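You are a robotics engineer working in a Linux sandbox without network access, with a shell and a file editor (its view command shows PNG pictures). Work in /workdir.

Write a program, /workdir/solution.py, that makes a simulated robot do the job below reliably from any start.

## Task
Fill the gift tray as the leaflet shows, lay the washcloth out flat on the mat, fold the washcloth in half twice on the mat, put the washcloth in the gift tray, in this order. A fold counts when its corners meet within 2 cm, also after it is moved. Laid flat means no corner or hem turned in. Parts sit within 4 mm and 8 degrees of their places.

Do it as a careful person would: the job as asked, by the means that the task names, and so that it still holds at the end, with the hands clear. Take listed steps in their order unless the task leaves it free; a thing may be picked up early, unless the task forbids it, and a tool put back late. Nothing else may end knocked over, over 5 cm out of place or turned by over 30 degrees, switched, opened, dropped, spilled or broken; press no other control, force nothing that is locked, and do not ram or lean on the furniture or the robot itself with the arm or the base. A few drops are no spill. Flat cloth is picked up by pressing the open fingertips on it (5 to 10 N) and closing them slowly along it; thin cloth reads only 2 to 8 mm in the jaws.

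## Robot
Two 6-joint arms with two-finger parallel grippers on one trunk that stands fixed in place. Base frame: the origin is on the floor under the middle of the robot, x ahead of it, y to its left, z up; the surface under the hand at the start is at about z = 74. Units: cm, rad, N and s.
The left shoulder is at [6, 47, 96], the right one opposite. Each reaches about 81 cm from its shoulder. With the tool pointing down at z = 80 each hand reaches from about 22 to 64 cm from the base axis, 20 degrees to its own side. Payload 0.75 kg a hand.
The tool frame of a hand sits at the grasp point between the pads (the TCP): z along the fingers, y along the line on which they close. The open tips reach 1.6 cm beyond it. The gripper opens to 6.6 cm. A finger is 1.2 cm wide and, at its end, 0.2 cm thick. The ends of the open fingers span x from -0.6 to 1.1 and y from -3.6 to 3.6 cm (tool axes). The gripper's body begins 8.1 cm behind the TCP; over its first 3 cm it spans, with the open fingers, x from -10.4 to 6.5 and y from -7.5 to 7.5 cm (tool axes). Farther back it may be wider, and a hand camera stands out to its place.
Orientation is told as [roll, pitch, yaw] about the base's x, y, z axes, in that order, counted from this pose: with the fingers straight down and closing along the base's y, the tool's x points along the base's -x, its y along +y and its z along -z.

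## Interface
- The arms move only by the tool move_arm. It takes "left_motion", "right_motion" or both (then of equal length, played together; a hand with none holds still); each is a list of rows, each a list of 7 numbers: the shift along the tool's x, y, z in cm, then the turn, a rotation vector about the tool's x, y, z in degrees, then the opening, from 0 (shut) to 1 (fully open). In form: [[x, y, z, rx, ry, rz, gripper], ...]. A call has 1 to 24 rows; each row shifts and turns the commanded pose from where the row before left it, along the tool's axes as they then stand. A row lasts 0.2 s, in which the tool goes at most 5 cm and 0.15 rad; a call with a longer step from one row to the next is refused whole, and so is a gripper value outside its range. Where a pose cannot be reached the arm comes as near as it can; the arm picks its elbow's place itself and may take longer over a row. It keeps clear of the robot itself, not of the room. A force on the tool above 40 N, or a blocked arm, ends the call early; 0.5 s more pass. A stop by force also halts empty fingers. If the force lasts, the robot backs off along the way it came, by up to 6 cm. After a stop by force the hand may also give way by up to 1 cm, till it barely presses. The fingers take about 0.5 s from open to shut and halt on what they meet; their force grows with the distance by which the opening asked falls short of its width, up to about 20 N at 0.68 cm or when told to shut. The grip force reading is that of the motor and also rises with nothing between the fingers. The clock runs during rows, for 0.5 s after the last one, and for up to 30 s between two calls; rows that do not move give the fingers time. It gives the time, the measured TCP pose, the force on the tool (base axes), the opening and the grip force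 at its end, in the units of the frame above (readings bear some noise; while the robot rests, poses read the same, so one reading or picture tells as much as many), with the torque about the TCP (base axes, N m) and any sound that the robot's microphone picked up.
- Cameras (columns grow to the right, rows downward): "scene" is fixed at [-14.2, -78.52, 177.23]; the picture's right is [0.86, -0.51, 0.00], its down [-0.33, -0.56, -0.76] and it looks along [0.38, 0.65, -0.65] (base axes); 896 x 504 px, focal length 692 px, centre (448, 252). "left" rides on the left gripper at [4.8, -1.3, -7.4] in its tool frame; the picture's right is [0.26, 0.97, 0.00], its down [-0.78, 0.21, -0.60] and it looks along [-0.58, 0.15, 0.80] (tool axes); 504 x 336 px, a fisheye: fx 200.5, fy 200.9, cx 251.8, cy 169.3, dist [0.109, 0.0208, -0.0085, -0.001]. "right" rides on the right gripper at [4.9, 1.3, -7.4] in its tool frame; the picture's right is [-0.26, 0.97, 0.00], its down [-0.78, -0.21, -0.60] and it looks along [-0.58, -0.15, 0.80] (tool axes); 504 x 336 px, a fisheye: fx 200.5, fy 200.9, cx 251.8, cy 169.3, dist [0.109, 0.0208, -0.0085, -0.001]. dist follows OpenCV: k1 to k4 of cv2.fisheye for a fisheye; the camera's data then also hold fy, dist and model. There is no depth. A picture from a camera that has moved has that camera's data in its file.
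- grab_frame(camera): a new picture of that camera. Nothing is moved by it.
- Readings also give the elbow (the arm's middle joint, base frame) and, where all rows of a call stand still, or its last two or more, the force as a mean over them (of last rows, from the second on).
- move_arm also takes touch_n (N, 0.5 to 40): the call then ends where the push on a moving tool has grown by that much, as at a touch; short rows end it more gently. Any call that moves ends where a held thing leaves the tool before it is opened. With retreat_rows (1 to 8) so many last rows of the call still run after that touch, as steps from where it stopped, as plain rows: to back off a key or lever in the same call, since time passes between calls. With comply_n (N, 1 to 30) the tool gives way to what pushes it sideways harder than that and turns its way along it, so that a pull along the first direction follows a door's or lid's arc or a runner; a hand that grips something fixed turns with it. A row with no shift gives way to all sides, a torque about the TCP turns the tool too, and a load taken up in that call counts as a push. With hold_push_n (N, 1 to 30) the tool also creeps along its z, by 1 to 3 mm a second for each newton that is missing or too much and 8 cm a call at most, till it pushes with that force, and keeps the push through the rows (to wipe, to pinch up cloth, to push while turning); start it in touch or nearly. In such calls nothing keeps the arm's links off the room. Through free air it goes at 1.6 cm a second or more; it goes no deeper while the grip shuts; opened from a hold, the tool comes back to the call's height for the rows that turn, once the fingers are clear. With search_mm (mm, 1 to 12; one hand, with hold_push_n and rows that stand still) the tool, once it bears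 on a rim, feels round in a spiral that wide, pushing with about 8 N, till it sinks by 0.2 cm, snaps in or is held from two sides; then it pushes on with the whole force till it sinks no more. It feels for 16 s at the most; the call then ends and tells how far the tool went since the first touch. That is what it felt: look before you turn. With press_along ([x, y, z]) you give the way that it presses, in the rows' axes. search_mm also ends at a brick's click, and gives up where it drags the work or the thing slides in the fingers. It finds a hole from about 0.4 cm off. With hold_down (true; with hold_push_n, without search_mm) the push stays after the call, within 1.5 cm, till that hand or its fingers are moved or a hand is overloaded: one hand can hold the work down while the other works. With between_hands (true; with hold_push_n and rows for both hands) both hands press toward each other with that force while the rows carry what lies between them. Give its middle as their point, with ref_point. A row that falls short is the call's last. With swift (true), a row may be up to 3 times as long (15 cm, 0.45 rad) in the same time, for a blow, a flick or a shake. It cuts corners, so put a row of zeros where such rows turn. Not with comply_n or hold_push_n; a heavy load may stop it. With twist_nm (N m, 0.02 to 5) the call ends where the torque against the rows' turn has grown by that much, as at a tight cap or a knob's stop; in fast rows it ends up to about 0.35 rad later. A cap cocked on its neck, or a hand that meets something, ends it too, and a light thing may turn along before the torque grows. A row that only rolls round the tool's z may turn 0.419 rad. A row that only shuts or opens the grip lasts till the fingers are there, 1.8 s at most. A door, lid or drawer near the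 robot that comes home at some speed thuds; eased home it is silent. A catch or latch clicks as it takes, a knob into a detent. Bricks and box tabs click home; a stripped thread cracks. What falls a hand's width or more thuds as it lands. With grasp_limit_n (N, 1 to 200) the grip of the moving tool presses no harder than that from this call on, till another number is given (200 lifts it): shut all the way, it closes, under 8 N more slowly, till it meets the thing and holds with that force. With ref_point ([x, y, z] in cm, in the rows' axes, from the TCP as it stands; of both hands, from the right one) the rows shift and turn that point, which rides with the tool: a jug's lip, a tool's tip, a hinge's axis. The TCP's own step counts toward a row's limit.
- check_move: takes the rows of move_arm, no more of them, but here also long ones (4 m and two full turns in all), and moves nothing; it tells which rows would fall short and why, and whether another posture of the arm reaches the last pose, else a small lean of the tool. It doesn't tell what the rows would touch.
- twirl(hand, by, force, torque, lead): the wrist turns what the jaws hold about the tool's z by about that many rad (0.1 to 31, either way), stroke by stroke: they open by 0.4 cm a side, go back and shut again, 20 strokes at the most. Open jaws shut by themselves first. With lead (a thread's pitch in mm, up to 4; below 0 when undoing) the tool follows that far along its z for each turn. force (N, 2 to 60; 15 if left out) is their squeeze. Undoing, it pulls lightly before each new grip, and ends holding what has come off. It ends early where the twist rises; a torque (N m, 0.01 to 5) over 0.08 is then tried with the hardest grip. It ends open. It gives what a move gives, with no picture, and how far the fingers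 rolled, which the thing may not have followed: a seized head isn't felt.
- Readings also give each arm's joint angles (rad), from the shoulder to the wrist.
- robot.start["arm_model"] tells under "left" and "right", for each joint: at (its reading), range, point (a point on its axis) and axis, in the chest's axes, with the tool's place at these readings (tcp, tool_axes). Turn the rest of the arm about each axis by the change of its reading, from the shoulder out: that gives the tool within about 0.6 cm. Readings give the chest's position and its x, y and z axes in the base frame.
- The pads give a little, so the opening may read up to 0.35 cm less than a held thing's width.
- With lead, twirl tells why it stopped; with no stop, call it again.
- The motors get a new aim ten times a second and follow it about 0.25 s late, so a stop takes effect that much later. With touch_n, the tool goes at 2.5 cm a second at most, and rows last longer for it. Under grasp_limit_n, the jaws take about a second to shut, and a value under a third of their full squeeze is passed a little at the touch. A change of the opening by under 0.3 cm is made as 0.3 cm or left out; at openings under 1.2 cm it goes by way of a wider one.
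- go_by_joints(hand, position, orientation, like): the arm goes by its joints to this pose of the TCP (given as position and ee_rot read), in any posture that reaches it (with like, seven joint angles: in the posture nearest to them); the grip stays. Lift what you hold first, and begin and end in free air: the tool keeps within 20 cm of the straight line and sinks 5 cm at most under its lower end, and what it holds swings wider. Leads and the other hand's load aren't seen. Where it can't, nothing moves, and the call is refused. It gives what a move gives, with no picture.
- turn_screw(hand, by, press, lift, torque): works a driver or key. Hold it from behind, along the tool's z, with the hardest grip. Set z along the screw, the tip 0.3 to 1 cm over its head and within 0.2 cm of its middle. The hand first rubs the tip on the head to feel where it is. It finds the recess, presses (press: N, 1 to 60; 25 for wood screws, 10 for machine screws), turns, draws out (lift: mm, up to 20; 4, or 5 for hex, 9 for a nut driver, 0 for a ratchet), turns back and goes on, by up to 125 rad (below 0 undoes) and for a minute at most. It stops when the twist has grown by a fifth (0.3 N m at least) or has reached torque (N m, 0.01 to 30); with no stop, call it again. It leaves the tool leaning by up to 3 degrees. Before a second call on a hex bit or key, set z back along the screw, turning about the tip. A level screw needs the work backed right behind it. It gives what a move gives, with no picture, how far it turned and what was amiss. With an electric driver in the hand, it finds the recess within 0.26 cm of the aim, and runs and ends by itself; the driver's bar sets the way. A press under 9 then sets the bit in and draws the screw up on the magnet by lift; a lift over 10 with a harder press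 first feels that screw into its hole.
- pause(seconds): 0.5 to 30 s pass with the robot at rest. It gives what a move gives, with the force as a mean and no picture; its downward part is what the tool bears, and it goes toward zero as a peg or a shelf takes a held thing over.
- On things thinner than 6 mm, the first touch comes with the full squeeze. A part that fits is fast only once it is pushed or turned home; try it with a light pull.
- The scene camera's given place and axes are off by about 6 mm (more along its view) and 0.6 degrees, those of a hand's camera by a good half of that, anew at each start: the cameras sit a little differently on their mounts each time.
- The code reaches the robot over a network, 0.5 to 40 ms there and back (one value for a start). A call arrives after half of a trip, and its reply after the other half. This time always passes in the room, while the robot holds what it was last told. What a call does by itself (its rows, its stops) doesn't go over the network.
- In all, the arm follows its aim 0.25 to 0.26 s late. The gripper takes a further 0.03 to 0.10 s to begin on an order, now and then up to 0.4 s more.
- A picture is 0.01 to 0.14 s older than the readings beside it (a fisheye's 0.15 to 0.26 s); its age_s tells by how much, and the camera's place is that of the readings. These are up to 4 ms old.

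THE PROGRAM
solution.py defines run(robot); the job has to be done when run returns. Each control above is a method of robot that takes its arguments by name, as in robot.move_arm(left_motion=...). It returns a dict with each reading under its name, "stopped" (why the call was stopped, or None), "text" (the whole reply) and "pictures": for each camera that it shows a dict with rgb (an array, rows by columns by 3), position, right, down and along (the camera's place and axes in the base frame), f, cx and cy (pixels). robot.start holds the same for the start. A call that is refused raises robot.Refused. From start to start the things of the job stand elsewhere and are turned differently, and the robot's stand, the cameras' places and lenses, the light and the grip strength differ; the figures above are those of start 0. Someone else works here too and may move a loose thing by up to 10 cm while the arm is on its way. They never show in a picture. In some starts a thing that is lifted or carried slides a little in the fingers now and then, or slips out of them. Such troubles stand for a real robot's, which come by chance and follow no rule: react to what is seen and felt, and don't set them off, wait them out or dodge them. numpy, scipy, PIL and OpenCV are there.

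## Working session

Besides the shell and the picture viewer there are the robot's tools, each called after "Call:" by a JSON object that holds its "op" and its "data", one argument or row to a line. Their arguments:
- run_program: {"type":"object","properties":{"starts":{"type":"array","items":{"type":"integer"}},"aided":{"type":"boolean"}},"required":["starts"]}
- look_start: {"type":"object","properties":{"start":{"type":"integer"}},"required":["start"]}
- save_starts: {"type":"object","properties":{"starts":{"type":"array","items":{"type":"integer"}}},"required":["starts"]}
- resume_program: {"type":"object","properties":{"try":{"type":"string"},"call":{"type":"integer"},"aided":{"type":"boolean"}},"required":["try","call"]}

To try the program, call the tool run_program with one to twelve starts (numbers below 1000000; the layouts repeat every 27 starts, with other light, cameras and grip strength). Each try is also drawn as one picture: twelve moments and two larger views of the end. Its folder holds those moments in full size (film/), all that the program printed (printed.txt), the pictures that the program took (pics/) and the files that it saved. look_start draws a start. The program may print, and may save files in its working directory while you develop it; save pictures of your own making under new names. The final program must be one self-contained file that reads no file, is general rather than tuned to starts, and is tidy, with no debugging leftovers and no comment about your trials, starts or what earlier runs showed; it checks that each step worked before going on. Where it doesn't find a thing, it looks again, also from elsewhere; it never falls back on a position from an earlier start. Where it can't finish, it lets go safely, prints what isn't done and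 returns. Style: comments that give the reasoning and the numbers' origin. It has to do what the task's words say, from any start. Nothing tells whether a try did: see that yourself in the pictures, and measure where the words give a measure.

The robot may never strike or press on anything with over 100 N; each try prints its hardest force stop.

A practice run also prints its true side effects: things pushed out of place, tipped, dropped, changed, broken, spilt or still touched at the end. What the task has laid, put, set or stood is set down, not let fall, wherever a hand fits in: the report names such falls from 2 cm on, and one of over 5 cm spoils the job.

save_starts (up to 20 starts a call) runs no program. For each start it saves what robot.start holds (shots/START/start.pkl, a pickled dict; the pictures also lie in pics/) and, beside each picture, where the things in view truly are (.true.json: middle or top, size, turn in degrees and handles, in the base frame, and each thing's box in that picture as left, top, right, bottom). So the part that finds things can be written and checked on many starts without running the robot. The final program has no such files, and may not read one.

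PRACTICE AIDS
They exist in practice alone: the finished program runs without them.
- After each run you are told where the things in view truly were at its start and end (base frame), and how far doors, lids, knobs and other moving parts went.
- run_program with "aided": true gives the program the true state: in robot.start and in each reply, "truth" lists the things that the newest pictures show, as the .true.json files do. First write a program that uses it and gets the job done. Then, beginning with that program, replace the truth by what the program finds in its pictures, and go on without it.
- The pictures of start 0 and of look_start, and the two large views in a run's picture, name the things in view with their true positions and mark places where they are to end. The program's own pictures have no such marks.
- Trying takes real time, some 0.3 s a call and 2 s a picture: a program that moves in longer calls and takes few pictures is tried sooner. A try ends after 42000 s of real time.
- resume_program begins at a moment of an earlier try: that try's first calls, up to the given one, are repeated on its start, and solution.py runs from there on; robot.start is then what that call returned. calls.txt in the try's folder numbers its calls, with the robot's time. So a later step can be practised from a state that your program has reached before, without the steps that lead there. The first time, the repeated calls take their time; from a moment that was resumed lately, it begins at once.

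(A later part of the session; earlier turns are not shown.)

```bash
cd /workdir && cat src/a_core.py
```

```text
import itertools
import time

import cv2
import numpy as np
from scipy.optimize import least_squares
from scipy.spatial.distance import cdist

TABLE = 74.0      # height of the table top; all heights are calibrated to it
TIP = 1.6         # the fingertips reach this far beyond the TCP
TIPS = np.array([0.4, 0.0, TIP])   # the middle between their ends, in the tool frame
FULL_OPEN = 6.6   # widest opening of the jaws
UP = np.array([0.0, 0.0, 1.0])
DOWN_AXES = np.diag([-1.0, 1.0, -1.0])   # tool axes at roll = pitch = yaw = 0


class Trouble(Exception):
    """A step did not work; the text says which."""


# ---------------------------------------------------------------------------
# Poses (4 x 4 matrices, cm; angles named yaw or tilt are in degrees)
# ---------------------------------------------------------------------------

def rot(vector):
    return cv2.Rodrigues(np.array(vector, float))[0]


def rotvec(R):
    axis = np.array([R[2, 1] - R[1, 2], R[0, 2] - R[2, 0], R[1, 0] - R[0, 1]]) / 2
    sin, cos = np.linalg.norm(axis), (np.trace(R) - 1) / 2
    if cos < -0.9:
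        return cv2.Rodrigues(np.ascontiguousarray(R))[0].ravel()
    return axis * (np.arctan2(sin, cos) / sin if sin > 1e-12 else 1.0)


def pose(position=(0, 0, 0), R=None):
    M = np.eye(4)
    M[:3, 3] = position
    if R is not None:
        M[:3, :3] = R
    return M


def spin(yaw):
    return rot(UP * np.radians(yaw))


def upright(x, y, z, yaw):
    return pose((x, y, z), spin(yaw))


def yaw_of(M):
    return bearing(M[:2, 0])


def bearing(v):
    return np.degrees(np.arctan2(v[1], v[0]))


def heading(yaw):
    return spin(yaw)[:, 0]


def wrap(angle, period=360.0):
    return (angle + period / 2) % period - period / 2


def unit(v):
    return v / np.maximum(np.linalg.norm(v, axis=-1, keepdims=True), 1e-9)


def norm(v):
    return np.linalg.norm(v, axis=-1)


def inv(M):
    return pose(-M[:3, :3].T @ M[:3, 3], M[:3, :3].T)


def apply(M, points):
    return np.asarray(points, float) @ M[:3, :3].T + M[:3, 3]


def from_six(v):
    return pose(v[:3], rot(v[3:]))


def to_six(M):
    return np.r_[M[:3, 3], rotvec(M[:3, :3])]


def shifted(M, by):
    return pose(M[:3, 3] + by, M[:3, :3])


def raised(M, height):
    return shifted(M, UP * height)


def orthonormal(R):
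    u, _, vt = np.linalg.svd(R)
    return u @ vt


def camera_pose(picture):
    axes = np.c_[picture["right"], picture["down"], picture["along"]]
    return pose(picture["position"], orthonormal(axes))


# ---------------------------------------------------------------------------
# Arms
# ---------------------------------------------------------------------------

JOINTS = [0, 1, 3, 4, 5, 6]   # the third of the seven readings is a dummy
HAND_LENGTH = 20.0            # wrist centre to TCP, from the arm model
WRIST_REACH = 59.3            # upper arm 30.6 + forearm 30, less a bend of the elbow
# Friction and gravity leave each joint this far from its aim (rad) after a move
# up (1) or down (-1) its range. They are first values; each arm refines them.
JOINT_LAG = {1: (-0.006, 0.002, 0.0, -0.005, -0.004, -0.008), -1: (0.006, 0.022, 0.02, 0.005, 0.006, 0.008)}
# The robot keeps these corners of the hand (fingers, rail, camera, back; tool
# axes) off its base plate. They and the limits come from check_move's answers.
HAND_CORNERS = np.array([[x, side * y, z] for side in (1, -1) for x, y, z in (
    (1.5, 3.6, 1.6), (2.2, 4.9, -1.0), (-1.6, 4.9, -1.0), (3.3, 7.4, -4.2), (-3.4, 7.4, -4.2), (6.6, 1.5, -6.4),
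    (-9.8, 2.0, -9.5))])
PLATE_FRONT, PLATE_TOP = 18.7, 84.5


class Arm:
    """Kinematics and state of one arm.

    The readings come from the motors and are off by constant joint offsets.
    `nominal` maps joints to the pose that the robot reports and is commanded
    in; `true` maps them to where the hand really is, once calibrated.
    """

    def __init__(self, name, start):
        model = start["arm_model"][name]
        chest = np.array(start["chest position"])
        self.name = name
        self.side = 1 if name == "left" else -1
        self.rest = np.array(model["at"])[JOINTS]
        self.range = np.array(model["range"])[JOINTS]
        self.points = np.array(model["point"])[JOINTS] + chest
        self.axes = unit(np.array(model["axis"])[JOINTS])
        self.home = pose(model["tcp"] + chest, orthonormal(np.array(model["tool_axes"]).T))
        self.shoulder = self.points[1]
        self.errors = np.zeros(18)   # joint offsets, camera mount, arm base
        self.lag = {way: np.array(lag) for way, lag in JOINT_LAG.items()}
        self.opening = 1.0
        self.read(start)
        self.lose_aim()
        self.mounts = [to_six(inv(self.nominal(self.q)) @ camera_pose(start["pictures"][name]))]

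    def read(self, reply):
        roll, pitch, yaw = reply[self.name + "_ee_rot"]
        R = rot([0, 0, yaw]) @ rot([0, pitch, 0]) @ rot([roll, 0, 0]) @ DOWN_AXES
        # The pose is told to 0.1 mm, the joints only to 1 mrad: refine them.
        joints = np.array(reply[self.name + "_joint angles"])[JOINTS]
        self.q = self.invert(pose(reply[self.name + "_position"], R), joints)
        self.force = np.array(reply[self.name + "_contact_force"])
        self.width = reply[self.name + "_gripper_width"]
        self.squeeze = reply[self.name + "_gripper_force"]

    def chain(self, q):
        """Tool pose and its Jacobian by the product of the joints' turns."""
        M, axes, points = np.eye(4), [], []
        for axis, point, angle in zip(self.axes, self.points, q - self.rest):
            axes.append(M[:3, :3] @ axis)
            points.append(apply(M, point))
            R = rot(axis * angle)
            M = M @ pose(point - R @ point, R)
        M = M @ self.home
        return M, np.vstack([np.cross(axes, M[:3, 3] - np.array(points)).T, np.array(axes).T])

    def nominal(self, q):
        return self.chain(q)[0]

    def invert(self, target, q):
        """Damped Newton steps from q to the joints of a nominal pose."""
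        scale = np.r_[1, 1, 1, [HAND_LENGTH] * 3]
        for _ in range(40):
            M, J = self.chain(q)
            miss = scale * np.r_[target[:3, 3] - M[:3, 3], rotvec(target[:3, :3] @ M[:3, :3].T)]
            if np.abs(miss).max() < 1e-3:
                break
            J = J * scale[:, None]
            step = np.linalg.solve(J.T @ J + 0.05 * np.eye(6), J.T @ miss)
            q = q + step / max(1.0, np.abs(step).max() / 0.4)
        return q

    def base(self, errors):
        return pose(self.shoulder) @ from_six(errors[12:]) @ pose(-self.shoulder)

    def true(self, q, errors=None):
        errors = self.errors if errors is None else errors
        return self.base(errors) @ self.nominal(q + errors[:6])

    def mount(self, errors=None):
        """True pose of the camera in the tool frame."""
        errors = self.errors if errors is None else errors
        return from_six(errors[6:12]) @ self.told_mount()

    def told_mount(self):
        return from_six(np.mean(self.mounts, axis=0))

    @property
    def tool(self):
        return self.true(self.q)

    pose = tool

    def solve(self, target, reach=WRIST_REACH):
        """Joints (elbow up, wrist unflipped) for a true pose, or None."""
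        target = inv(self.base(self.errors)) @ target
        wrist = target[:3, 3] - HAND_LENGTH * target[:3, 2] - self.shoulder
        if norm(wrist) > reach:
            return None
        azimuth = np.radians(bearing(wrist))
        q = np.array([azimuth * self.axes[0, 2], 0.3, 1.4, 0.0, 1.2, 0.0])
        sideways = self.nominal(q)[:3, :2].T @ target[:3, 0]
        q[5] = np.arctan2(sideways[1], sideways[0]) * np.sign(self.axes[5] @ self.home[:3, 2])
        q = self.invert(target, q)
        if norm(to_six(inv(self.nominal(q)) @ target)) > 0.02:
            return None
        q = q - self.errors[:6]
        q[5] = wrap(q[5], 2 * np.pi)
        inside = (q > self.range[:, 0] + 0.05) & (q < self.range[:, 1] - 0.05)
        # A nearly straight wrist would make the forearm spin: keep it bent.
        return q if inside.all() and q[4] > 0.15 and abs(q[3]) < 1.4 else None

    def meets_plate(self, M):
        x, y, z = apply(M, HAND_CORNERS).T
        # The arms' own feet stand on the plate and are taller.
        wall = np.where(np.abs(np.abs(y) - abs(self.shoulder[1])) < 12, PLATE_TOP + 6, PLATE_TOP)
        return ((x < PLATE_FRONT) & (z < wall)).any()

    def can(self, *poses):
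        return not any(self.meets_plate(M) or self.solve(M, WRIST_REACH - 0.5) is None for M in poses)

    def azimuth(self, point):
        return bearing(np.asarray(point)[:2] - self.shoulder[:2])

    def hand(self, point, yaw, tilt=0.0, lean=None, held=(0, 0, 0)):
        """Tool pose with its point `held` at a place: fingers down and the camera
        looking along yaw, then tilted so that the fingers point toward the
        direction lean (away from the shoulder, if none is given)."""
        lean = self.azimuth(point) if lean is None else lean
        R = rot(np.radians(tilt) * heading(lean - 90)) @ spin(yaw) @ DOWN_AXES
        return pose(np.array(point) - R @ held, R)

    def leaning(self, M, held=(0, 0, 0)):
        """A pose, tilted about a point of the tool as far as the arm needs to reach it."""
        point = apply(M, held)
        for tilt in np.radians(np.arange(0, 70, 2)):
            R = rot(tilt * heading(self.azimuth(point) - 90)) @ M[:3, :3]
            if norm(point - R @ held - HAND_LENGTH * R[:, 2] - self.shoulder) < WRIST_REACH - 1.5:
                break
        return pose(point - R @ held, R)

    def reaching(self, point, yaw, tilt=0.0, held=(0, 0, 0)):
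        return self.leaning(self.hand(point, yaw, tilt, None, held), held)

    def viewing(self, point, distance, yaw, tilt=0.0, ahead=8.0):
        """A pose from which the camera sees a point so many degrees ahead of the
        fingers' direction. The fingers leave -8 to 18 degrees free."""
        for more in range(int(tilt), 75, 3):
            M = self.hand(point, yaw, more)
            sight = rot([0, -np.radians(ahead), 0])[:, 2]
            M[:3, 3] = point - M[:3, :3] @ (distance * sight + self.mount()[:3, 3])
            if self.can(M):
                return M
        return None

    def lose_aim(self):
        """Rows count from the robot's aim, which is unknown at first and after a
        stop or a push. The next long free move shows it again."""
        self.aim, self.lost_aim = self.q - (self.lag[1] + self.lag[-1]) / 2, True

    def aim_for(self, q, q_from):
        """The aim that friction turns into the joints q, coming from q_from."""
        ways = [q - q_from > 0.002, q - q_from < -0.002]
        return q - np.select(ways, [self.lag[1], self.lag[-1]], self.q - self.aim)

    def learn(self, turned):
        """After a free move, joints that slid show their lag, or else the aim."""
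        slid = np.abs(turned) > 0.03
        surplus = (self.q - self.aim - np.where(turned > 0, self.lag[1], self.lag[-1])) * slid
        if self.lost_aim or np.abs(surplus).max() > 0.04:
            self.aim, self.lost_aim = self.aim + surplus, slid.sum() < 5
        else:
            for way in self.lag:
                self.lag[way] += 0.25 * surplus * (np.sign(turned) == way)


def eased(count):
    """Shares of a path after each of so many rows, slower at both ends."""
    middle = np.arange(count) + 0.5
    steps = np.minimum(1.0, np.minimum(middle, count - middle) / 1.5)
    return np.cumsum(steps) / steps.sum()


class Body:
    """Both arms: motion, grip and pictures."""

    def __init__(self, robot):
        self.robot = robot
        self.left, self.right = self.arms = [Arm(name, robot.start) for name in ("left", "right")]
        self.moved = False
        self.table_colour = {}

    def call(self, control, **arguments):
        try:
            reply = getattr(self.robot, control)(**arguments)
        except self.robot.Refused as refusal:
            raise Trouble(f"{control} was refused: {refusal}") from None
        for arm in self.arms:
            arm.read(reply)
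        self.moved = control != "pause"
        return reply

    def pause(self, seconds=0.5):
        self.call("pause", seconds=seconds)

    @staticmethod
    def line(arm, start, end, count):
        """Rows for a straight way of the TCP. The orientation follows the
        joints, so that the wrist turns the way that its range allows."""
        first, last = arm.nominal(start), arm.nominal(end)
        rows, before = [], first
        for share in eased(count):
            M = arm.nominal(start + share * (end - start))
            M[:3, 3] = first[:3, 3] + share * (last[:3, 3] - first[:3, 3])
            rows.append(to_six(inv(before) @ M))
            before = M
        return np.array(rows)

    def play(self, aims, speed=20.0, openings=None, **options):
        """Runs the arms together through their lists of aims; False if stopped."""
        rows = {arm: [] for arm in aims}
        for leg in range(len(next(iter(aims.values())))):
            for count in itertools.count(1):
                lines = [self.line(arm, ([arm.aim] + way)[leg], way[leg], count) for arm, way in aims.items()]
                steps = np.vstack(lines)
                # A row lasts 0.2 s and may turn by 0.15 rad.
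                if norm(steps[:, :3]).max() <= speed * 0.2 and norm(steps[:, 3:]).max() <= 0.145:
                    break
            for arm, steps in zip(aims, lines):
                rows[arm].extend(steps)
        for arm, way in aims.items():
            if openings and arm in openings:
                arm.opening = float(np.clip(openings[arm] / FULL_OPEN, 0, 1))
            rows[arm] = [[*map(float, row[:3]), *map(float, np.degrees(row[3:])), arm.opening]
                         for row in rows[arm]]
            arm.aim = way[-1]
        for first in range(0, len(rows[arm]), 24):
            motions = {arm.name + "_motion": rows[arm][first:first + 24] for arm in aims}
            reply = self.call("move_arm", **motions, **options)
            if reply["stopped"] or "out of reach" in reply["text"]:
                for arm in aims:
                    arm.lose_aim()
                return False
        return True

    def move_both(self, paths, speed=20.0, openings=None, free=True, **options):
        """Moves hands through lists of true poses; False if stopped on the way.
        `free` says that nothing but a light load acts on the hands at the end."""
        aims, last_start = {}, {}
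        for arm, path in paths.items():
            joints = [arm.solve(M, WRIST_REACH + 0.7) for M in path]
            if any(q is None for q in joints):
                raise Trouble(f"the {arm.name} hand cannot reach {path[-1][:3, 3].round()}")
            aims[arm] = [arm.aim_for(q, before) for q, before in zip(joints, [arm.q] + joints)]
            last_start[arm] = ([arm.q] + joints)[-2]
        arrived = self.play(aims, speed, openings, **options)
        if arrived and free:
            for arm in paths:
                arm.learn(arm.q - last_start[arm])
        return arrived

    def move(self, arm, *path, speed=20.0, opening=None, **options):
        return self.move_both({arm: path}, speed, None if opening is None else {arm: opening}, **options)

    def creep(self, arm, target, point=(0, 0, 0), within=0.12, tries=3):
        """Corrects a pose in free air till a point of the tool is where the target
        has it. Every move scatters by about 1 mm, so less is a matter of luck."""
        def miss():
            return norm((apply(arm.tool, point) - apply(target, point)) * (1, 1, 0.5))

        for _ in range(tries):
            if miss() < within:
                break
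            self.move(arm, target, speed=5.0)
        return miss()

    def push(self, arm, force, rows, opening=None, **options):
        """Presses straight down with a force for so many rows; then, if an
        opening is given, the jaws go to it while the push lasts."""
        motion = [[0.0] * 6 + [arm.opening]] * rows
        if opening is not None:
            arm.opening = opening / FULL_OPEN
            motion += [[0.0] * 6 + [arm.opening]] * 2
        reply = self.call("move_arm", **{arm.name + "_motion": motion}, hold_push_n=force,
                          press_along=(-arm.tool[2, :3]).tolist(), **options)
        arm.lose_aim()
        return reply

    def grip(self, arms, opening, limit=200):
        """Sets the jaws of one or two hands; the second row lets them settle."""
        arms = arms if isinstance(arms, (list, tuple)) else [arms]
        for arm in arms:
            arm.opening = float(np.clip(opening / FULL_OPEN, 0, 1))
        motions = {arm.name + "_motion": [[0.0] * 6 + [arm.opening]] * 2 for arm in arms}
        self.call("move_arm", **motions, grasp_limit_n=limit)

    def look(self, arm):
        """A picture from a hand, with the calibrated pose of its camera."""
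        if self.moved:
            self.pause()   # pictures are 0.26 s old, and the arm trails by as much
        picture = self.robot.grab_frame(camera=arm.name)["pictures"][arm.name]
        told = camera_pose(picture)
        if len(arm.mounts) < 6:
            arm.mounts.append(to_six(inv(arm.nominal(arm.q)) @ told))
        arm.q = arm.invert(told @ inv(arm.told_mount()), arm.q)
        view = View(picture, arm.tool @ arm.mount(), arm)
        if arm.name not in self.table_colour:
            self.table_colour[arm.name] = view.find_table_colour()
        view.balance(self.table_colour[arm.name])
        return view
```

```bash
cd /workdir && cat src/b_view.py src/c_shapes.py
```

```text
# ---------------------------------------------------------------------------
# Pictures
# ---------------------------------------------------------------------------

def finger_solids(width, margin=0.0):
    """Convex hulls of both fingers in the tool frame, as half spaces
    (normal, offset): a taper and the knuckle, fitted to their outlines."""
    solids = []
    for side in (1, -1):
        gap = width / 2
        taper = [[0, -side, 0, -gap], [0, 0, 1, TIP], [1, 0, 0.11, 1.4], [-1, 0, 0.13, 0.65],
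                 [0, side, 0.38, gap + 0.86], [0, 0, -1, 7]]
        knuckle = [[0, -side, 0, -gap - 0.5], [0, side, 0, gap + 3.9], [0, 0, 1, -3.0],
                   [1, 0, -0.28, 2.97], [-1, 0, 0, 2.2], [0, 0, -1, 9]]
        solids += [np.array(solid, float) + [0, 0, 0, margin] for solid in (taper, knuckle)]
    return solids


def entry(origin, directions, solid):
    """How far rays go till they enter a convex solid (inf where they miss it)."""
    rate = directions @ solid[:, :3].T
    t = (solid[:, 3] - solid[:, :3] @ origin) / np.where(np.abs(rate) < 1e-9, 1e-9, rate)
    near, far = np.where(rate < 0, t, 0).max(-1), np.where(rate >= 0, t, np.inf).min(-1)
    return np.where(near < far, near, np.inf)


def sample(image, pixels):
    """Bilinear values at an array of (column, row); zero outside the image."""
    flat = np.float32(pixels).reshape(-1, 2)
    padded = np.pad(flat, ((0, -len(flat) % 1024 + 1024), (0, 0))).reshape(-1, 1024, 2)
    values = cv2.remap(np.float32(image), padded, None, cv2.INTER_LINEAR)
    return values.reshape(-1, *image.shape[2:])[:len(flat)].reshape(pixels.shape[:-1] + image.shape[2:])


def disc(radius):
    return cv2.getStructuringElement(cv2.MORPH_ELLIPSE, (2 * radius + 1,) * 2)


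class View:
    """One picture of a hand's fisheye camera and where it was taken from."""

    def __init__(self, picture, camera, arm):
        self.rgb = np.float32(picture["rgb"])
        self.focal = np.array([picture["f"], picture["fy"]])
        self.centre = np.array([picture["cx"], picture["cy"]])
        self.bend = np.r_[picture["dist"][::-1], 1.0]
        self.camera, self.arm, self.q, self.tool = camera, arm, arm.q.copy(), arm.tool
        rows, columns = self.rgb.shape[:2]
        self.pixels = np.stack(np.meshgrid(np.arange(columns), np.arange(rows)), -1)
        # Usable pixels: inside the lens circle, above the gripper's rail (which
        # crosses the lowest 45 rows) and clear of the fingers.
        coarse = self.pixels[::2, ::2]
        mount = arm.mount()
        directions = self.own_rays(coarse) @ mount[:3, :3].T
        fingers = np.any([np.isfinite(entry(mount[:3, 3], directions, solid))
                          for solid in finger_solids(arm.width, 0.08)], axis=0)
        self.fingers = cv2.resize(np.uint8(fingers), (columns, rows), interpolation=cv2.INTER_NEAREST) > 0
        self.lens = (norm(self.pixels - self.centre) < 245) & (self.pixels[..., 1] < rows - 45)
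        self.clear = self.lens & ~self.fingers

    @property
    def eye(self):
        return self.camera[:3, 3]

    def own_rays(self, pixels):
        flat = (np.asarray(pixels, float) - self.centre) / self.focal
        bent = angle = np.maximum(norm(flat), 1e-9)
        for _ in range(10):
            angle = bent / np.polyval(self.bend, np.minimum(angle, 1.4) ** 2)
        return np.concatenate([flat * (np.sin(angle) / bent)[..., None], np.cos(angle)[..., None]], -1)

    def rays(self, pixels):
        return self.own_rays(pixels) @ self.camera[:3, :3].T

    def project(self, points):
        local = apply(inv(self.camera), points)
        off_axis = np.maximum(norm(local[..., :2]), 1e-9)
        angle = np.arctan2(off_axis, local[..., 2])
        bent = angle * np.polyval(self.bend, np.minimum(angle, 1.4) ** 2)
        return self.centre + self.focal * local[..., :2] * (bent / off_axis)[..., None]

    def on_level(self, pixels, z):
        """Where the pixels' rays meet the height z (far off if they never do)."""
        rays = self.rays(pixels)
        return self.eye + rays * ((z - self.eye[2]) / np.minimum(rays[..., 2], -1e-3))[..., None]

    def at(self, image, points):
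        return sample(image, self.project(points))

    def find_table_colour(self):
        """The table is the commonest bright hue within the arms' reach."""
        floor = self.on_level(self.pixels, TABLE)
        near = self.clear & (np.abs(floor[..., 0] - 42) < 22) & (np.abs(floor[..., 1]) < 60)
        colours = cv2.blur(self.rgb, (5, 5))[near] + 1
        colours = colours[colours[:, 1] > 1.04 * colours[:, 0]]
        greenness = colours[:, 1] ** 2 / (colours[:, 0] * colours[:, 2])
        return np.median(colours[greenness > np.percentile(greenness, 90) ** 0.7], axis=0)

    def balance(self, table_colour):
        """Takes out the camera's cast by the table's colour. In logs of red/green and
        blue/green, grey then lies at (0.18, 0.12) and each colour on a ray from it."""
        self.smooth = cv2.GaussianBlur(self.rgb, (0, 0), 0.8)
        logs = np.log((self.smooth + 2) / (table_colour + 2))
        red, blue = logs[..., 0] - logs[..., 1] - 0.18, logs[..., 2] - logs[..., 1] - 0.12
        self.hue, self.chroma, self.light = np.degrees(np.arctan2(blue, red)), np.hypot(red, blue), logs[..., 1]

    def mask(self, colour):
        hue, spread, weakest, strongest, darkest, lightest = COLOURS[colour]
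        return ((np.abs(wrap(self.hue - hue)) <= spread) & (self.chroma >= weakest) & (self.chroma < strongest)
                & (self.light > darkest) & (self.light < lightest) & self.clear)


# Hue and its spread, then the ranges of chroma and of light (log, against the
# table), measured on the things in bright and dim light.
COLOURS = {
    "table": (-146, 30, 0.11, 0.4, -0.75, 9),
    "mat": (140, 35, 0.05, 0.4, -9, -0.2),
    "cloth": (-18, 14, 0.24, 9, -1.5, 9),
    "walnut": (-43, 10, 0.26, 9, -1.9, 0),
    "wood": (-67, 15, 0.1, 0.5, -1.0, 9),
    "yellow": (-86, 16, 0.36, 9, -0.8, 9),
    "purple": (58, 16, 0.18, 9, -1.2, 9),
    "pink": (15, 18, 0.13, 9, -0.8, 9),
    "blue": (160, 16, 0.25, 9, -0.9, 9),
    "white": (0, 180, 0, 0.1, -0.35, 9),
}


# ---------------------------------------------------------------------------
# Fitting shapes to the edges in pictures
# ---------------------------------------------------------------------------

def polyline(corners, spacing=0.25, closed=True):
    """Points along a polygon, each with its tangent, clear of the corners."""
    corners = np.array(corners, float)
    ends = np.roll(corners, -1, axis=0) if closed else corners[1:]
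    parts = []
    for a, b in zip(corners, ends):
        count = max(2, int(norm(b - a) / spacing))
        shares = (np.arange(count) + 0.75) / (count + 0.5)
        parts.append(np.c_[a + shares[:, None] * (b - a), np.tile(unit(b - a), (count, 1))])
    return np.vstack(parts)


def rectangle(x, y, length, width, z):
    """Corners, anticlockwise from above."""
    return np.array([[x + i * length / 2, y + j * width / 2, z] for i, j in ((-1, -1), (1, -1), (1, 1), (-1, 1))])


def find_edges(view, M, edges, image, reach, kind="step", least=3.0):
    """Looks across model edges for the image's own. Returns the model points
    that found one, with its pixel and normal.

    kind: "step" is any change of colour, "drop" a fall from an edge's left to
    its right, "ridge" a thin bright line.
    """
    pixels = view.project(apply(M, edges[:, :3]))
    along = unit(view.project(apply(M, edges[:, :3] + 0.02 * edges[:, 3:6])) - pixels)
    across = np.c_[-along[:, 1], along[:, 0]]
    offsets = np.arange(-np.ceil(reach) - 2, np.ceil(reach) + 2.1, 0.5)
    grid = pixels[:, None] + across[:, None] * offsets[:, None]
    profile = sum(sample(image, grid + k * along[:, None]) for k in (-1, 0, 1)) / 3
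    clear = sample(view.clear, grid) > 0.99
    clear = clear[:, :-8] & clear[:, 4:-4] & clear[:, 8:]
    if kind == "ridge":
        score = profile[:, 4:-4] - np.maximum(profile[:, :-8], profile[:, 8:])
    else:
        score = profile[:, 2:-6] - profile[:, 6:-2]
        score = norm(score) if kind == "step" else score
    offsets = offsets[4:-4]
    peaks = (score[:, 1:-1] >= score[:, :-2]) & (score[:, 1:-1] > score[:, 2:]) & clear[:, 1:-1]
    # A near edge counts for more than a far one of the same strength.
    ranking = np.where(peaks, score[:, 1:-1] * np.exp(-(offsets[1:-1] / reach) ** 2), 0)
    best, rows = ranking.argmax(1) + 1, np.arange(len(edges))
    a, b, c = (score[rows, best + k] for k in (-1, 0, 1))
    found = (ranking.max(1, initial=0) > 0) & (b > least)
    offset = offsets[best] + 0.25 * (a - c) / np.minimum(a - 2 * b + c, -1e-6)
    return edges[found, :3], (pixels + across * offset[:, None])[found], across[found]


def fit_edges(sightings, M, prior, spread, scale):
    """Robust Gauss-Newton fit of the pose M to (view, offset, points, pixels,
    normals) sightings, held to a prior pose by the spreads of its six
    coordinates. Returns the pose, the misses in pixels and the information."""
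    def misses(pose_):
        return np.concatenate([((view.project(apply(offset @ pose_, points)) - pixels) * normals).sum(1)
                               for view, offset, points, pixels, normals in sightings])

    stiffness = np.diag(1 / np.square(spread))
    for _ in range(4):
        miss = misses(M)
        J = np.array([(misses(M @ from_six(step)) - miss) / 1e-4 for step in np.eye(6) * 1e-4]).T
        # Neighbouring points share their errors, so each counts as good to 1 px at best.
        weights = 1 / (1 + (miss / scale) ** 2) ** 2 / max(1.0, scale) ** 2
        information = (J.T * weights) @ J + stiffness
        M = M @ from_six(-np.linalg.solve(information, (J.T * weights) @ miss + stiffness @ to_six(inv(prior) @ M)))
    return M, misses(M), information


# ---------------------------------------------------------------------------
# The mat as a calibration target
# ---------------------------------------------------------------------------

MAT_HALF, MAT_TOP, MAT_PITCH = 19.0, TABLE + 0.2, 3.8   # 38 cm square, ruled in 9 x 9 cells
MAT_OUTLINE = polyline(rectangle(0, 0, 2 * MAT_HALF, 2 * MAT_HALF, 0), 0.5)
MAT_GRID = np.vstack([polyline(np.array([[k, -4.5, 0], [k, 4.5, 0]])[:, order] * MAT_PITCH, 0.5, False)
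                      for k in np.arange(-4.5, 5) for order in ([0, 1, 2], [1, 0, 2])])


def mat_guesses(view):
    """Poses of the mat from its colour, best first. An uncalibrated camera may be
    turned by 6 degrees about any axis, so such turns are tried as well."""
    votes = np.float32(view.mask("mat")) - view.mask("table")
    xs, ys = np.arange(-10.0, 100.0), np.arange(-70.0, 60.0)
    plane = np.stack([*np.meshgrid(xs, ys, indexing="ij"), np.full((len(xs), len(ys)), MAT_TOP)], -1)
    guesses = []
    for angles in itertools.product(np.radians([-5, 0, 5]), repeat=3):
        turn = pose(view.eye) @ pose(R=rot(angles)) @ pose(-view.eye)
        seen = view.at(votes, apply(turn, plane))
        inner, outer = (cv2.boxFilter(seen, -1, (n, n), normalize=False) for n in (38, 46))
        score = 2 * inner - outer
        i, j = np.unravel_index(score.argmax(), score.shape)
        guesses.append((score[i, j], turn @ pose((xs[i] - 0.5, ys[j] - 0.5, MAT_TOP))))
    return [M for _, M in sorted(guesses, key=lambda guess: -guess[0])]


def fit_mat(view, guess):
    """Pose of the mat by its outline and then its ruled lines; None if they don't fit."""
    mat, table = (cv2.GaussianBlur(np.float32(view.mask(kind)), (0, 0), 2) for kind in ("mat", "table"))
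    border = (mat - table) * (cv2.dilate(mat, disc(4)) > 0.5) * (cv2.dilate(table, disc(4)) > 0.5)
    grey, spread, M = view.smooth.mean(2), np.r_[[3.0] * 3, [0.1] * 3], guess
    for reach in (16, 10, 6, 3):
        found = find_edges(view, M, MAT_OUTLINE, np.clip(border, -0.7, 0.7), reach, "drop", 0.45)
        M = fit_edges([(view, np.eye(4), *found)], M, guess, spread, reach / 3)[0]
    for reach in (6, 4, 3, 2, 1.5):
        grid = MAT_GRID[view.at(cv2.dilate(mat, disc(2)), apply(M, MAT_GRID[:, :3])) > 0.5]
        if len(grid) < 200:
            return None
        found = find_edges(view, M, grid, grey, reach, "ridge", 1.5)
        M, miss, information = fit_edges([(view, np.eye(4), *found)], M, guess, spread, reach / 4)
    # Lines that don't fit agree by chance at a seventh of their points. They repeat,
    # so a fit that is one cell off shows only at the outline, half a cell each way.
    inside, outside = (apply(M, MAT_OUTLINE[:, :3] * share) for share in (0.88, 1.12))
    spills = (view.at(table, inside) > 0.7).sum() + (view.at(mat, outside) > 0.7).sum()
    if (np.abs(miss) < 0.4).sum() < max(150, 0.3 * len(grid)) or spills > 25:
        return None
    return M, information


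# How far an arm's errors may be from zero (rad and cm): the joint offsets, the
# camera's mount and the arm's base, after the figures given for the robot.
ERROR_SPREAD = np.r_[0.03, 0.02, 0.03, 0.08, 0.04, 0.04, [0.25] * 3, [0.005] * 3, [0.25] * 3, [0.006] * 3]


def adjust(arms, sightings, mat):
    """Fits both arms' errors and the mat's place to all sightings of the mat.
    Returns the place, and each sighting's miss in standard deviations."""
    def unpack(x):
        return upright(x[0], x[1], MAT_TOP, x[2]), dict(zip(arms, x[3:].reshape(2, -1) * ERROR_SPREAD))

    def misses(x):
        place, errors = unpack(x)
        parts = [weight @ to_six(inv(arm.true(q, errors[arm]) @ arm.mount(errors[arm]) @ seen) @ place)
                 for arm, q, seen, weight in sightings]
        return np.concatenate(parts + [x[3:], [x[2] / 5]])

    start = np.concatenate([mat[:2, 3], [yaw_of(mat)]] + [arm.errors / ERROR_SPREAD for arm in arms])
    fit = least_squares(misses, start, method="lm", xtol=1e-4, ftol=1e-4)
    mat, errors = unpack(fit.x)
    for arm in arms:
        arm.errors = errors[arm]
    return mat, norm(fit.fun[:6 * len(sightings)].reshape(-1, 6))


def sight_mat(view, mat):
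    """A sighting of the mat for `adjust`, or None."""
    for guess in itertools.chain([] if mat is None else [mat], mat_guesses(view)[:6]):
        fit = fit_mat(view, guess)
        if fit is not None:
            # Half a millimetre and a twentieth of a degree are left unexplained by the model.
            noise = np.linalg.inv(fit[1]) + np.diag(np.r_[[0.04] * 3, [0.001] * 3] ** 2)
            return view.arm, view.q, inv(view.camera) @ fit[0], np.linalg.cholesky(np.linalg.inv(noise)).T
    return None


def calibrate(body):
    """Looks at the mat from varied postures; returns its pose and the pictures."""
    # (x, distance to the side, z, yaw toward the middle, tilt, lean sideways):
    # between them they move every joint. The hands stay 30 cm apart. The last
    # three serve only where glare or things on the mat spoilt earlier pictures.
    postures = [(30, 22, 106, 15, 15, 0), (27, 16, 92, 40, 5, 20), (42, 16, 91, 110, 30, -15),
                (44, 30, 100, 130, 0, 0), (34, 32, 102, 70, 10, -15), (30, 26, 104, 20, 20, 10),
                (38, 17, 98, 60, 20, 0), (28, 18, 98, -10, 10, -10), (44, 18, 100, 150, 15, 10)]
    sightings, views, mat = [], [], None
    for x, aside, z, yaw, tilt, lean in postures:
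        middle = 0.0 if mat is None else np.clip(mat[1, 3], -12, 12)
        paths = {}
        for arm in body.arms:
            M = arm.reaching((x, middle + arm.side * aside, z), -arm.side * yaw, tilt)
            roll = rot(np.radians(arm.side * lean) * heading(arm.azimuth(M[:3, 3])))
            paths[arm] = [pose(M[:3, 3], roll @ M[:3, :3])]
        body.move_both(paths)
        for arm in body.arms:
            views.append(body.look(arm))
            sighting = sight_mat(views[-1], mat)
            if sighting is not None:
                sightings.append(sighting)
                mat, misses = adjust(body.arms, sightings, views[-1].camera @ sighting[2] if mat is None else mat)
                if misses.max() > 8:
                    del sightings[misses.argmax()]
                    mat, _ = adjust(body.arms, sightings, mat)
        fewest = min(sum(sighting[0] is arm for sighting in sightings) for arm in body.arms)
        if fewest >= 6:
            break
    if fewest < 3:
        raise Trouble("the mat was not seen well enough to calibrate the arms")
    for view in views:
        view.tool = view.arm.true(view.q)
        view.camera = view.tool @ view.arm.mount()
    return mat, views


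# ---------------------------------------------------------------------------
# The things' shapes, measured in close pictures. Each has its origin in the
# middle of its foot, x along its length.
# ---------------------------------------------------------------------------

def ring(x, y, radius, z, count=32):
    """Points of a circle, each with its tangent."""
    angles = np.arange(count) * 2 * np.pi / count
    cos, sin, zero = np.cos(angles), np.sin(angles), np.zeros(count)
    return np.c_[x + radius * cos, y + radius * sin, zero + z, -sin, cos, zero]


def lattice(low, high, spacing=0.6):
    axes = [np.linspace(a, b, int((b - a) / spacing) + 2) for a, b in zip(low, high)]
    return np.stack(np.meshgrid(*axes), -1).reshape(-1, 3)


def box_solid(low, high):
    return np.r_[np.c_[np.eye(3), high], np.c_[-np.eye(3), -np.array(low)]]


class Block:
    """A box-shaped part: its solid, points that fill it, its corners and edges."""

    def __init__(self, colour, length, width, height, x=0.0, y=0.0):
        foot, top = (rectangle(x, y, length, width, z) for z in (0.0, height))
        self.colour, self.corners = colour, np.r_[foot, top]
        self.solid, self.points = box_solid(foot[0], top[2]), lattice(foot[0], top[2])
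        self.lines = np.vstack([polyline(foot), polyline(top)] + [polyline(pair, closed=False) for pair in zip(foot, top)])

    def edges(self, eye):
        return self.lines


class Drum:
    """A round part; the edges of its sides depend on where it is seen from."""

    def __init__(self, colour, diameter, low, high):
        self.colour, self.radius, self.ends = colour, diameter / 2, (low, high)
        self.rims = np.vstack([ring(0, 0, self.radius, z) for z in self.ends])
        self.corners = self.rims[:, :3]
        sides = np.c_[ring(0, 0, 1, 0, 16)[:, :3], np.full(16, 0.98 * self.radius)]
        self.solid = np.r_[sides, [[0, 0, 1, high], [0, 0, -1, -low]]]
        self.points = np.vstack([ring(0, 0, radius, z, 16)[:, :3] for z in np.linspace(low, high, 8)
                                 for radius in (self.radius, self.radius / 2)])

    def edges(self, eye):
        half = np.degrees(np.arccos(min(1.0, self.radius / (norm(eye[:2]) + 1e-9))))
        feet = [self.radius * heading(bearing(eye) + turn) for turn in (half, -half)]
        return np.vstack([self.rims] + [polyline([foot + UP * z for z in self.ends], 0.2, False) for foot in feet])


class Shape:
    """`parts` are convex; `lines` are edges beyond (or, with own_edges off, in place
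    of) theirs. `period` is the turn after which it looks the same, 0 if round."""

    def __init__(self, name, parts, period, lines=(), own_edges=True, topples=False):
        self.name, self.parts, self.period = name, parts, period
        self.lines, self.own_edges = list(lines), own_edges
        self.points = np.vstack([part.points for part in parts])
        self.low, self.high = self.points.min(0), self.points.max(0)
        self.size, self.middle = self.high - self.low, (self.low + self.high) / 2
        # The ways in which it can rest, each with its middle over the origin.
        turns = [(0, 0, 0)] + [(0, 90, 0)] * topples + [(90, 0, 0)] * (topples and period > 0)
        self.stances = []
        for turn in turns:
            R = rot(np.radians(turn))
            self.stances.append(pose(UP * (np.abs(R) @ self.size)[2] / 2 - R @ self.middle, R))

    def edges(self, eye):
        return np.vstack([part.edges(eye) for part in self.parts if self.own_edges] + self.lines)


TRAY_FLOOR, TRAY_RIM, INSERT_TOP, POCKET_DEPTH = 0.5, 2.4, 3.0, 1.6
TRAY = Shape("tray", [Block("wood", 21.2, 27.6, TRAY_FLOOR)]
             + [Block("wood", 0.6, 27.6, TRAY_RIM, x=x) for x in (-10.3, 10.3)]
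             + [Block("wood", 21.2, 0.6, TRAY_RIM, y=y) for y in (-13.5, 13.5)]
             + [Block("wood", 0.6, 0.6, TRAY_RIM, x, 6.9) for x in (-9.7, 9.7)], 180, own_edges=False,
             lines=[polyline(rectangle(0, 0, *size), 0.4)
                    for size in ((21.2, 27.6, 0), (21.2, 27.6, TRAY_RIM), (20.0, 26.4, TRAY_RIM))])
CANDLE = Shape("candle", [Drum("purple", 4.2, 0, 5.0)], 0, topples=True)
BOTTLE = Shape("bottle", [Drum("pink", 3.2, 0, 5.5), Drum(None, 2.4, 6.0, 7.2)], 0, topples=True)
BALM = Shape("lip balm", [Drum("blue", 1.6, 0, 4.6), Drum("white", 1.7, 4.6, 6.4)], 0, topples=True)
SOAP = Shape("soap", [Block("yellow", 6.0, 2.2, 4.8)], 180, topples=True)
CARD = Shape("card", [Block("white", 6.0, 0.25, 7.0)], 180)
REST = Shape("card rest", [Block("wood", 7.4, 3.2, 2.6)], 180)
# Where the leaflet puts the parts: the insert behind the tray's two stops with
# its slot toward the end wall, and the gifts in the pockets of the insert.
BAY = pose((0, 10.2, TRAY_FLOOR))
POCKETS = {CARD: (-1.07, 1.65), SOAP: (-1.07, -1.0), CANDLE: (-7.16, 0.0), BOTTLE: (4.58, 0.0), BALM: (8.25, 0.0)}
INSERT = Shape("insert", [Block("walnut", 19.8, 5.8, INSERT_TOP)], 360, lines=[
    polyline(rectangle(*POCKETS[CARD], 6.15, 0.35, INSERT_TOP)),
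    polyline(rectangle(*POCKETS[SOAP], 6.15, 2.35, INSERT_TOP)),
    *(ring(*POCKETS[shape], radius, INSERT_TOP) for shape, radius in ((CANDLE, 2.175), (BOTTLE, 1.68), (BALM, 0.93)))])
```

```bash
cd /workdir && cat src/d_things.py src/g_cloth.py
```

```text
# ---------------------------------------------------------------------------
# Finding things: their colours give a rough pose, their edges the exact one
# ---------------------------------------------------------------------------

class Thing:
    """A shape and its pose, which rides with its carrier: a thing, a hand or None."""

    def __init__(self, shape):
        self.shape, self.name = shape, shape.name
        self.carrier = self.offset = self.held_width = None

    def settle(self, M, carrier):
        self.carrier, self.offset = carrier, M if carrier is None else inv(carrier.pose) @ M

    def rides_on(self, carrier):
        return self.carrier is carrier or (isinstance(self.carrier, Thing) and self.carrier.rides_on(carrier))

    @property
    def pose(self):
        return self.offset if self.carrier is None else self.carrier.pose @ self.offset

    @property
    def middle(self):
        return apply(self.pose, self.shape.middle)

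    @property
    def points(self):
        return apply(self.pose, self.shape.points)


def level_grid(low, high, step, z):
    xs, ys = (np.arange(a, b + step / 2, step) for a, b in zip(low, high))
    return np.stack([*np.meshgrid(xs, ys, indexing="ij"), np.full((len(xs), len(ys)), z)], -1)


def votes(view, colour):
    """For a colour 1, for the bare ground -1, and less against for what may hide it."""
    ground = view.mask("table") | view.mask("mat")
    return np.select([view.mask(colour), ground, view.clear], [1.0, -1.0, -0.4], 0.0)


def candidates(shape, views, area):
    """The likeliest places in an area: spots of the thing's colour and size."""
    part = shape.parts[0]
    grid = level_grid(*area, 0.5, TABLE + part.points[:, 2].mean())
    seen = sum(view.at(view.clear, grid) for view in views)
    plan = sum(view.at(view.mask(part.colour), grid) for view in views) / (seen + 0.5)
    sigma = np.sqrt(shape.size[0] * shape.size[1]) / 3 / 0.5
    blurred = [cv2.GaussianBlur(plan, (0, 0), k * sigma, borderType=cv2.BORDER_CONSTANT) for k in (1, 2.5)]
    score = blurred[0] - blurred[1]
    peaks = (score == cv2.dilate(score, disc(6))) & (score > max(0.01, 0.4 * score.max()))
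    return grid[peaks][np.argsort(-score[peaks])[:3]]


def match(shape, stance, views, centre, radius, yaws, floor):
    """Slides the thing's silhouettes, with a border that counts against, over the
    views' votes. Returns the best agreement (1 at most) and its pose."""
    step = np.clip(shape.size.max() / 40, 0.15, 0.3)
    level = floor + apply(stance, shape.middle)[2]
    half = int((norm(shape.size[:2]) / 2 + shape.size[2] + 1) / step)
    slack = int(radius / step)
    grid = level_grid(centre[:2] - (half + slack) * step, centre[:2] + (half + slack) * step, step, level)
    colours = {part.colour for part in shape.parts} - {None}
    plans = {(view, colour): view.at(votes(view, colour), grid) for view in views for colour in colours}
    best = (-np.inf, None)
    for yaw in yaws:
        M = upright(*centre[:2], floor, yaw) @ stance
        agreement = weight = 0.0
        for (view, colour), plan in plans.items():
            own, other = np.zeros((2, 2 * half + 1, 2 * half + 1), np.uint8)
            for part in shape.parts:
                rays = apply(M, part.corners) - view.eye
                cast = view.eye + rays * ((level - view.eye[2]) / np.minimum(rays[:, 2:], -1.0))
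                cells = np.int32(16 * ((cast[:, :2] - centre[:2]) / step + half)[:, ::-1])
                cv2.fillConvexPoly(own if part.colour == colour else other, cv2.convexHull(cells), 1, shift=4)
            template = (2 * np.float32(own) - cv2.dilate(own, disc(4))) * (1 - other)
            agreement = agreement + cv2.matchTemplate(plan, template, cv2.TM_CCORR)
            weight = weight + cv2.matchTemplate(np.float32(plan != 0), np.abs(template), cv2.TM_CCORR)
        # Half a silhouette is added, so that a glimpse cannot score high.
        score = agreement / (weight + 0.5 * np.abs(template).sum() + 1)
        cell = np.unravel_index(score.argmax(), score.shape)
        if score[cell] > best[0]:
            best = (score[cell], shifted(M, np.r_[(np.array(cell) - slack) * step, 0]))
    return best


def visible_edges(shape, M, view, others):
    """The edges that no part of the thing itself, or of another, hides from a view."""
    edges = shape.edges(apply(inv(M), view.eye))
    points = apply(M, edges[:, :3])
    shown = view.at(view.clear, points) > 0.5
    for other, place in [(shape, M)] + [(thing.shape, thing.pose) for thing in others]:
        eye = apply(inv(place), view.eye)
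        rays = apply(inv(place), points) - eye
        for part in other.parts:
            # Its own parts are shrunk, or they would hide their edges; others grow by their error.
            margin = -0.03 if other is shape else 0.08
            shown &= entry(eye, rays, part.solid + [0, 0, 0, margin]) > 1
    return edges[shown]


# How far a pose may be from the guess (cm and rad): resting on a support, in level
# axes, and held in the jaws, in the tool's axes, where it can slide and swivel.
RESTING = (1.0, 1.0, 0.2, 0.01, 0.01, 0.1)
HELD = (0.5, 0.1, 0.5, 0.015, 0.1, 0.02)


def fit_shape(shape, guess, views, others, reach=5.0, spread=RESTING, axes=None):
    """Fits a shape to the edges in views, from up to `reach` pixels away. Returns
    its pose, the share of its edge points that agree and their number."""
    frame = pose(apply(guess, shape.middle)) if axes is None else axes
    in_frame, change = inv(frame) @ guess, np.eye(4)
    for reach in np.geomspace(reach, 1.5, 4):
        M, sightings, total = frame @ change @ in_frame, [], 0
        for view in views:
            edges = visible_edges(shape, M, view, others)
            points, pixels, normals = find_edges(view, M, edges, view.smooth, reach, least=7.0)
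            sightings.append((view, frame, apply(in_frame, points), pixels, normals))
            total += len(edges)
        change, miss, _ = fit_edges(sightings, change, np.eye(4), spread, reach / 3)
    agreeing = (np.abs(miss) < 0.8).sum()
    return frame @ change @ in_frame, agreeing / (total + 10), agreeing


def facing(view, point, within=60.0):
    return norm(point - view.eye) < within and view.at(view.lens, np.array([point]))[0] > 0.5


def search(shape, views, others, area, floors=(TABLE + 0.25,)):
    """The pose of a shape somewhere in an area (lowest and highest x, y), or None."""
    hits, fits = [], []
    for centre in candidates(shape, views, area):
        near = sorted((view for view in views if facing(view, centre)), key=lambda view: norm(view.eye - centre))[:4]
        for stance, floor in itertools.product(shape.stances if near else [], floors):
            turns = 180 if shape.period else 360 * (abs(stance[2, 2]) < 0.9)
            agreement, M = match(shape, stance, near, centre, 2 + shape.size.max() / 4, range(0, max(turns, 1), 15), floor)
            hits.append((agreement, M @ inv(stance), stance, turns, near))
    for _, base, stance, turns, near in sorted(hits, key=lambda hit: -hit[0])[:3]:
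        yaws = yaw_of(base) + (np.arange(-9, 10, 1.5) if turns else np.zeros(1))
        agreement, rough = match(shape, stance, near, base[:3, 3], 1.5, yaws, base[2, 3])
        # A silhouette may be the same after half a turn; inner edges tell which is right.
        for turn in range(0, max(shape.period, 1), 180) if agreement > 0.15 else []:
            M, share, _ = fit_shape(shape, rough @ upright(0, 0, 0, turn), near, others)
            fits.append((agreement + share, M))
    # True poses score 0.3 to 0.65 by colour and 0.6 to 0.95 by edges.
    score, M = max(fits, key=lambda fit: fit[0], default=(0, None))
    search.last = (score, 0)
    return M if score > 0.8 else None


def cloth_hull(views, area, things):
    """Points that all pictures show as cloth: the room that it may take."""
    layers = []
    for z in TABLE + np.array([0.5, 2.0, 3.5, 5.0]):
        grid = level_grid(*area, 1.0, z)
        seen, cloth = (sum(view.at(image(view), grid) for view in views) for image in
                       (lambda view: view.clear, lambda view: view.mask("cloth")))
        layers.append(grid[(seen > 1.5) & (cloth > 0.7 * seen)])
    return np.vstack(layers)
```

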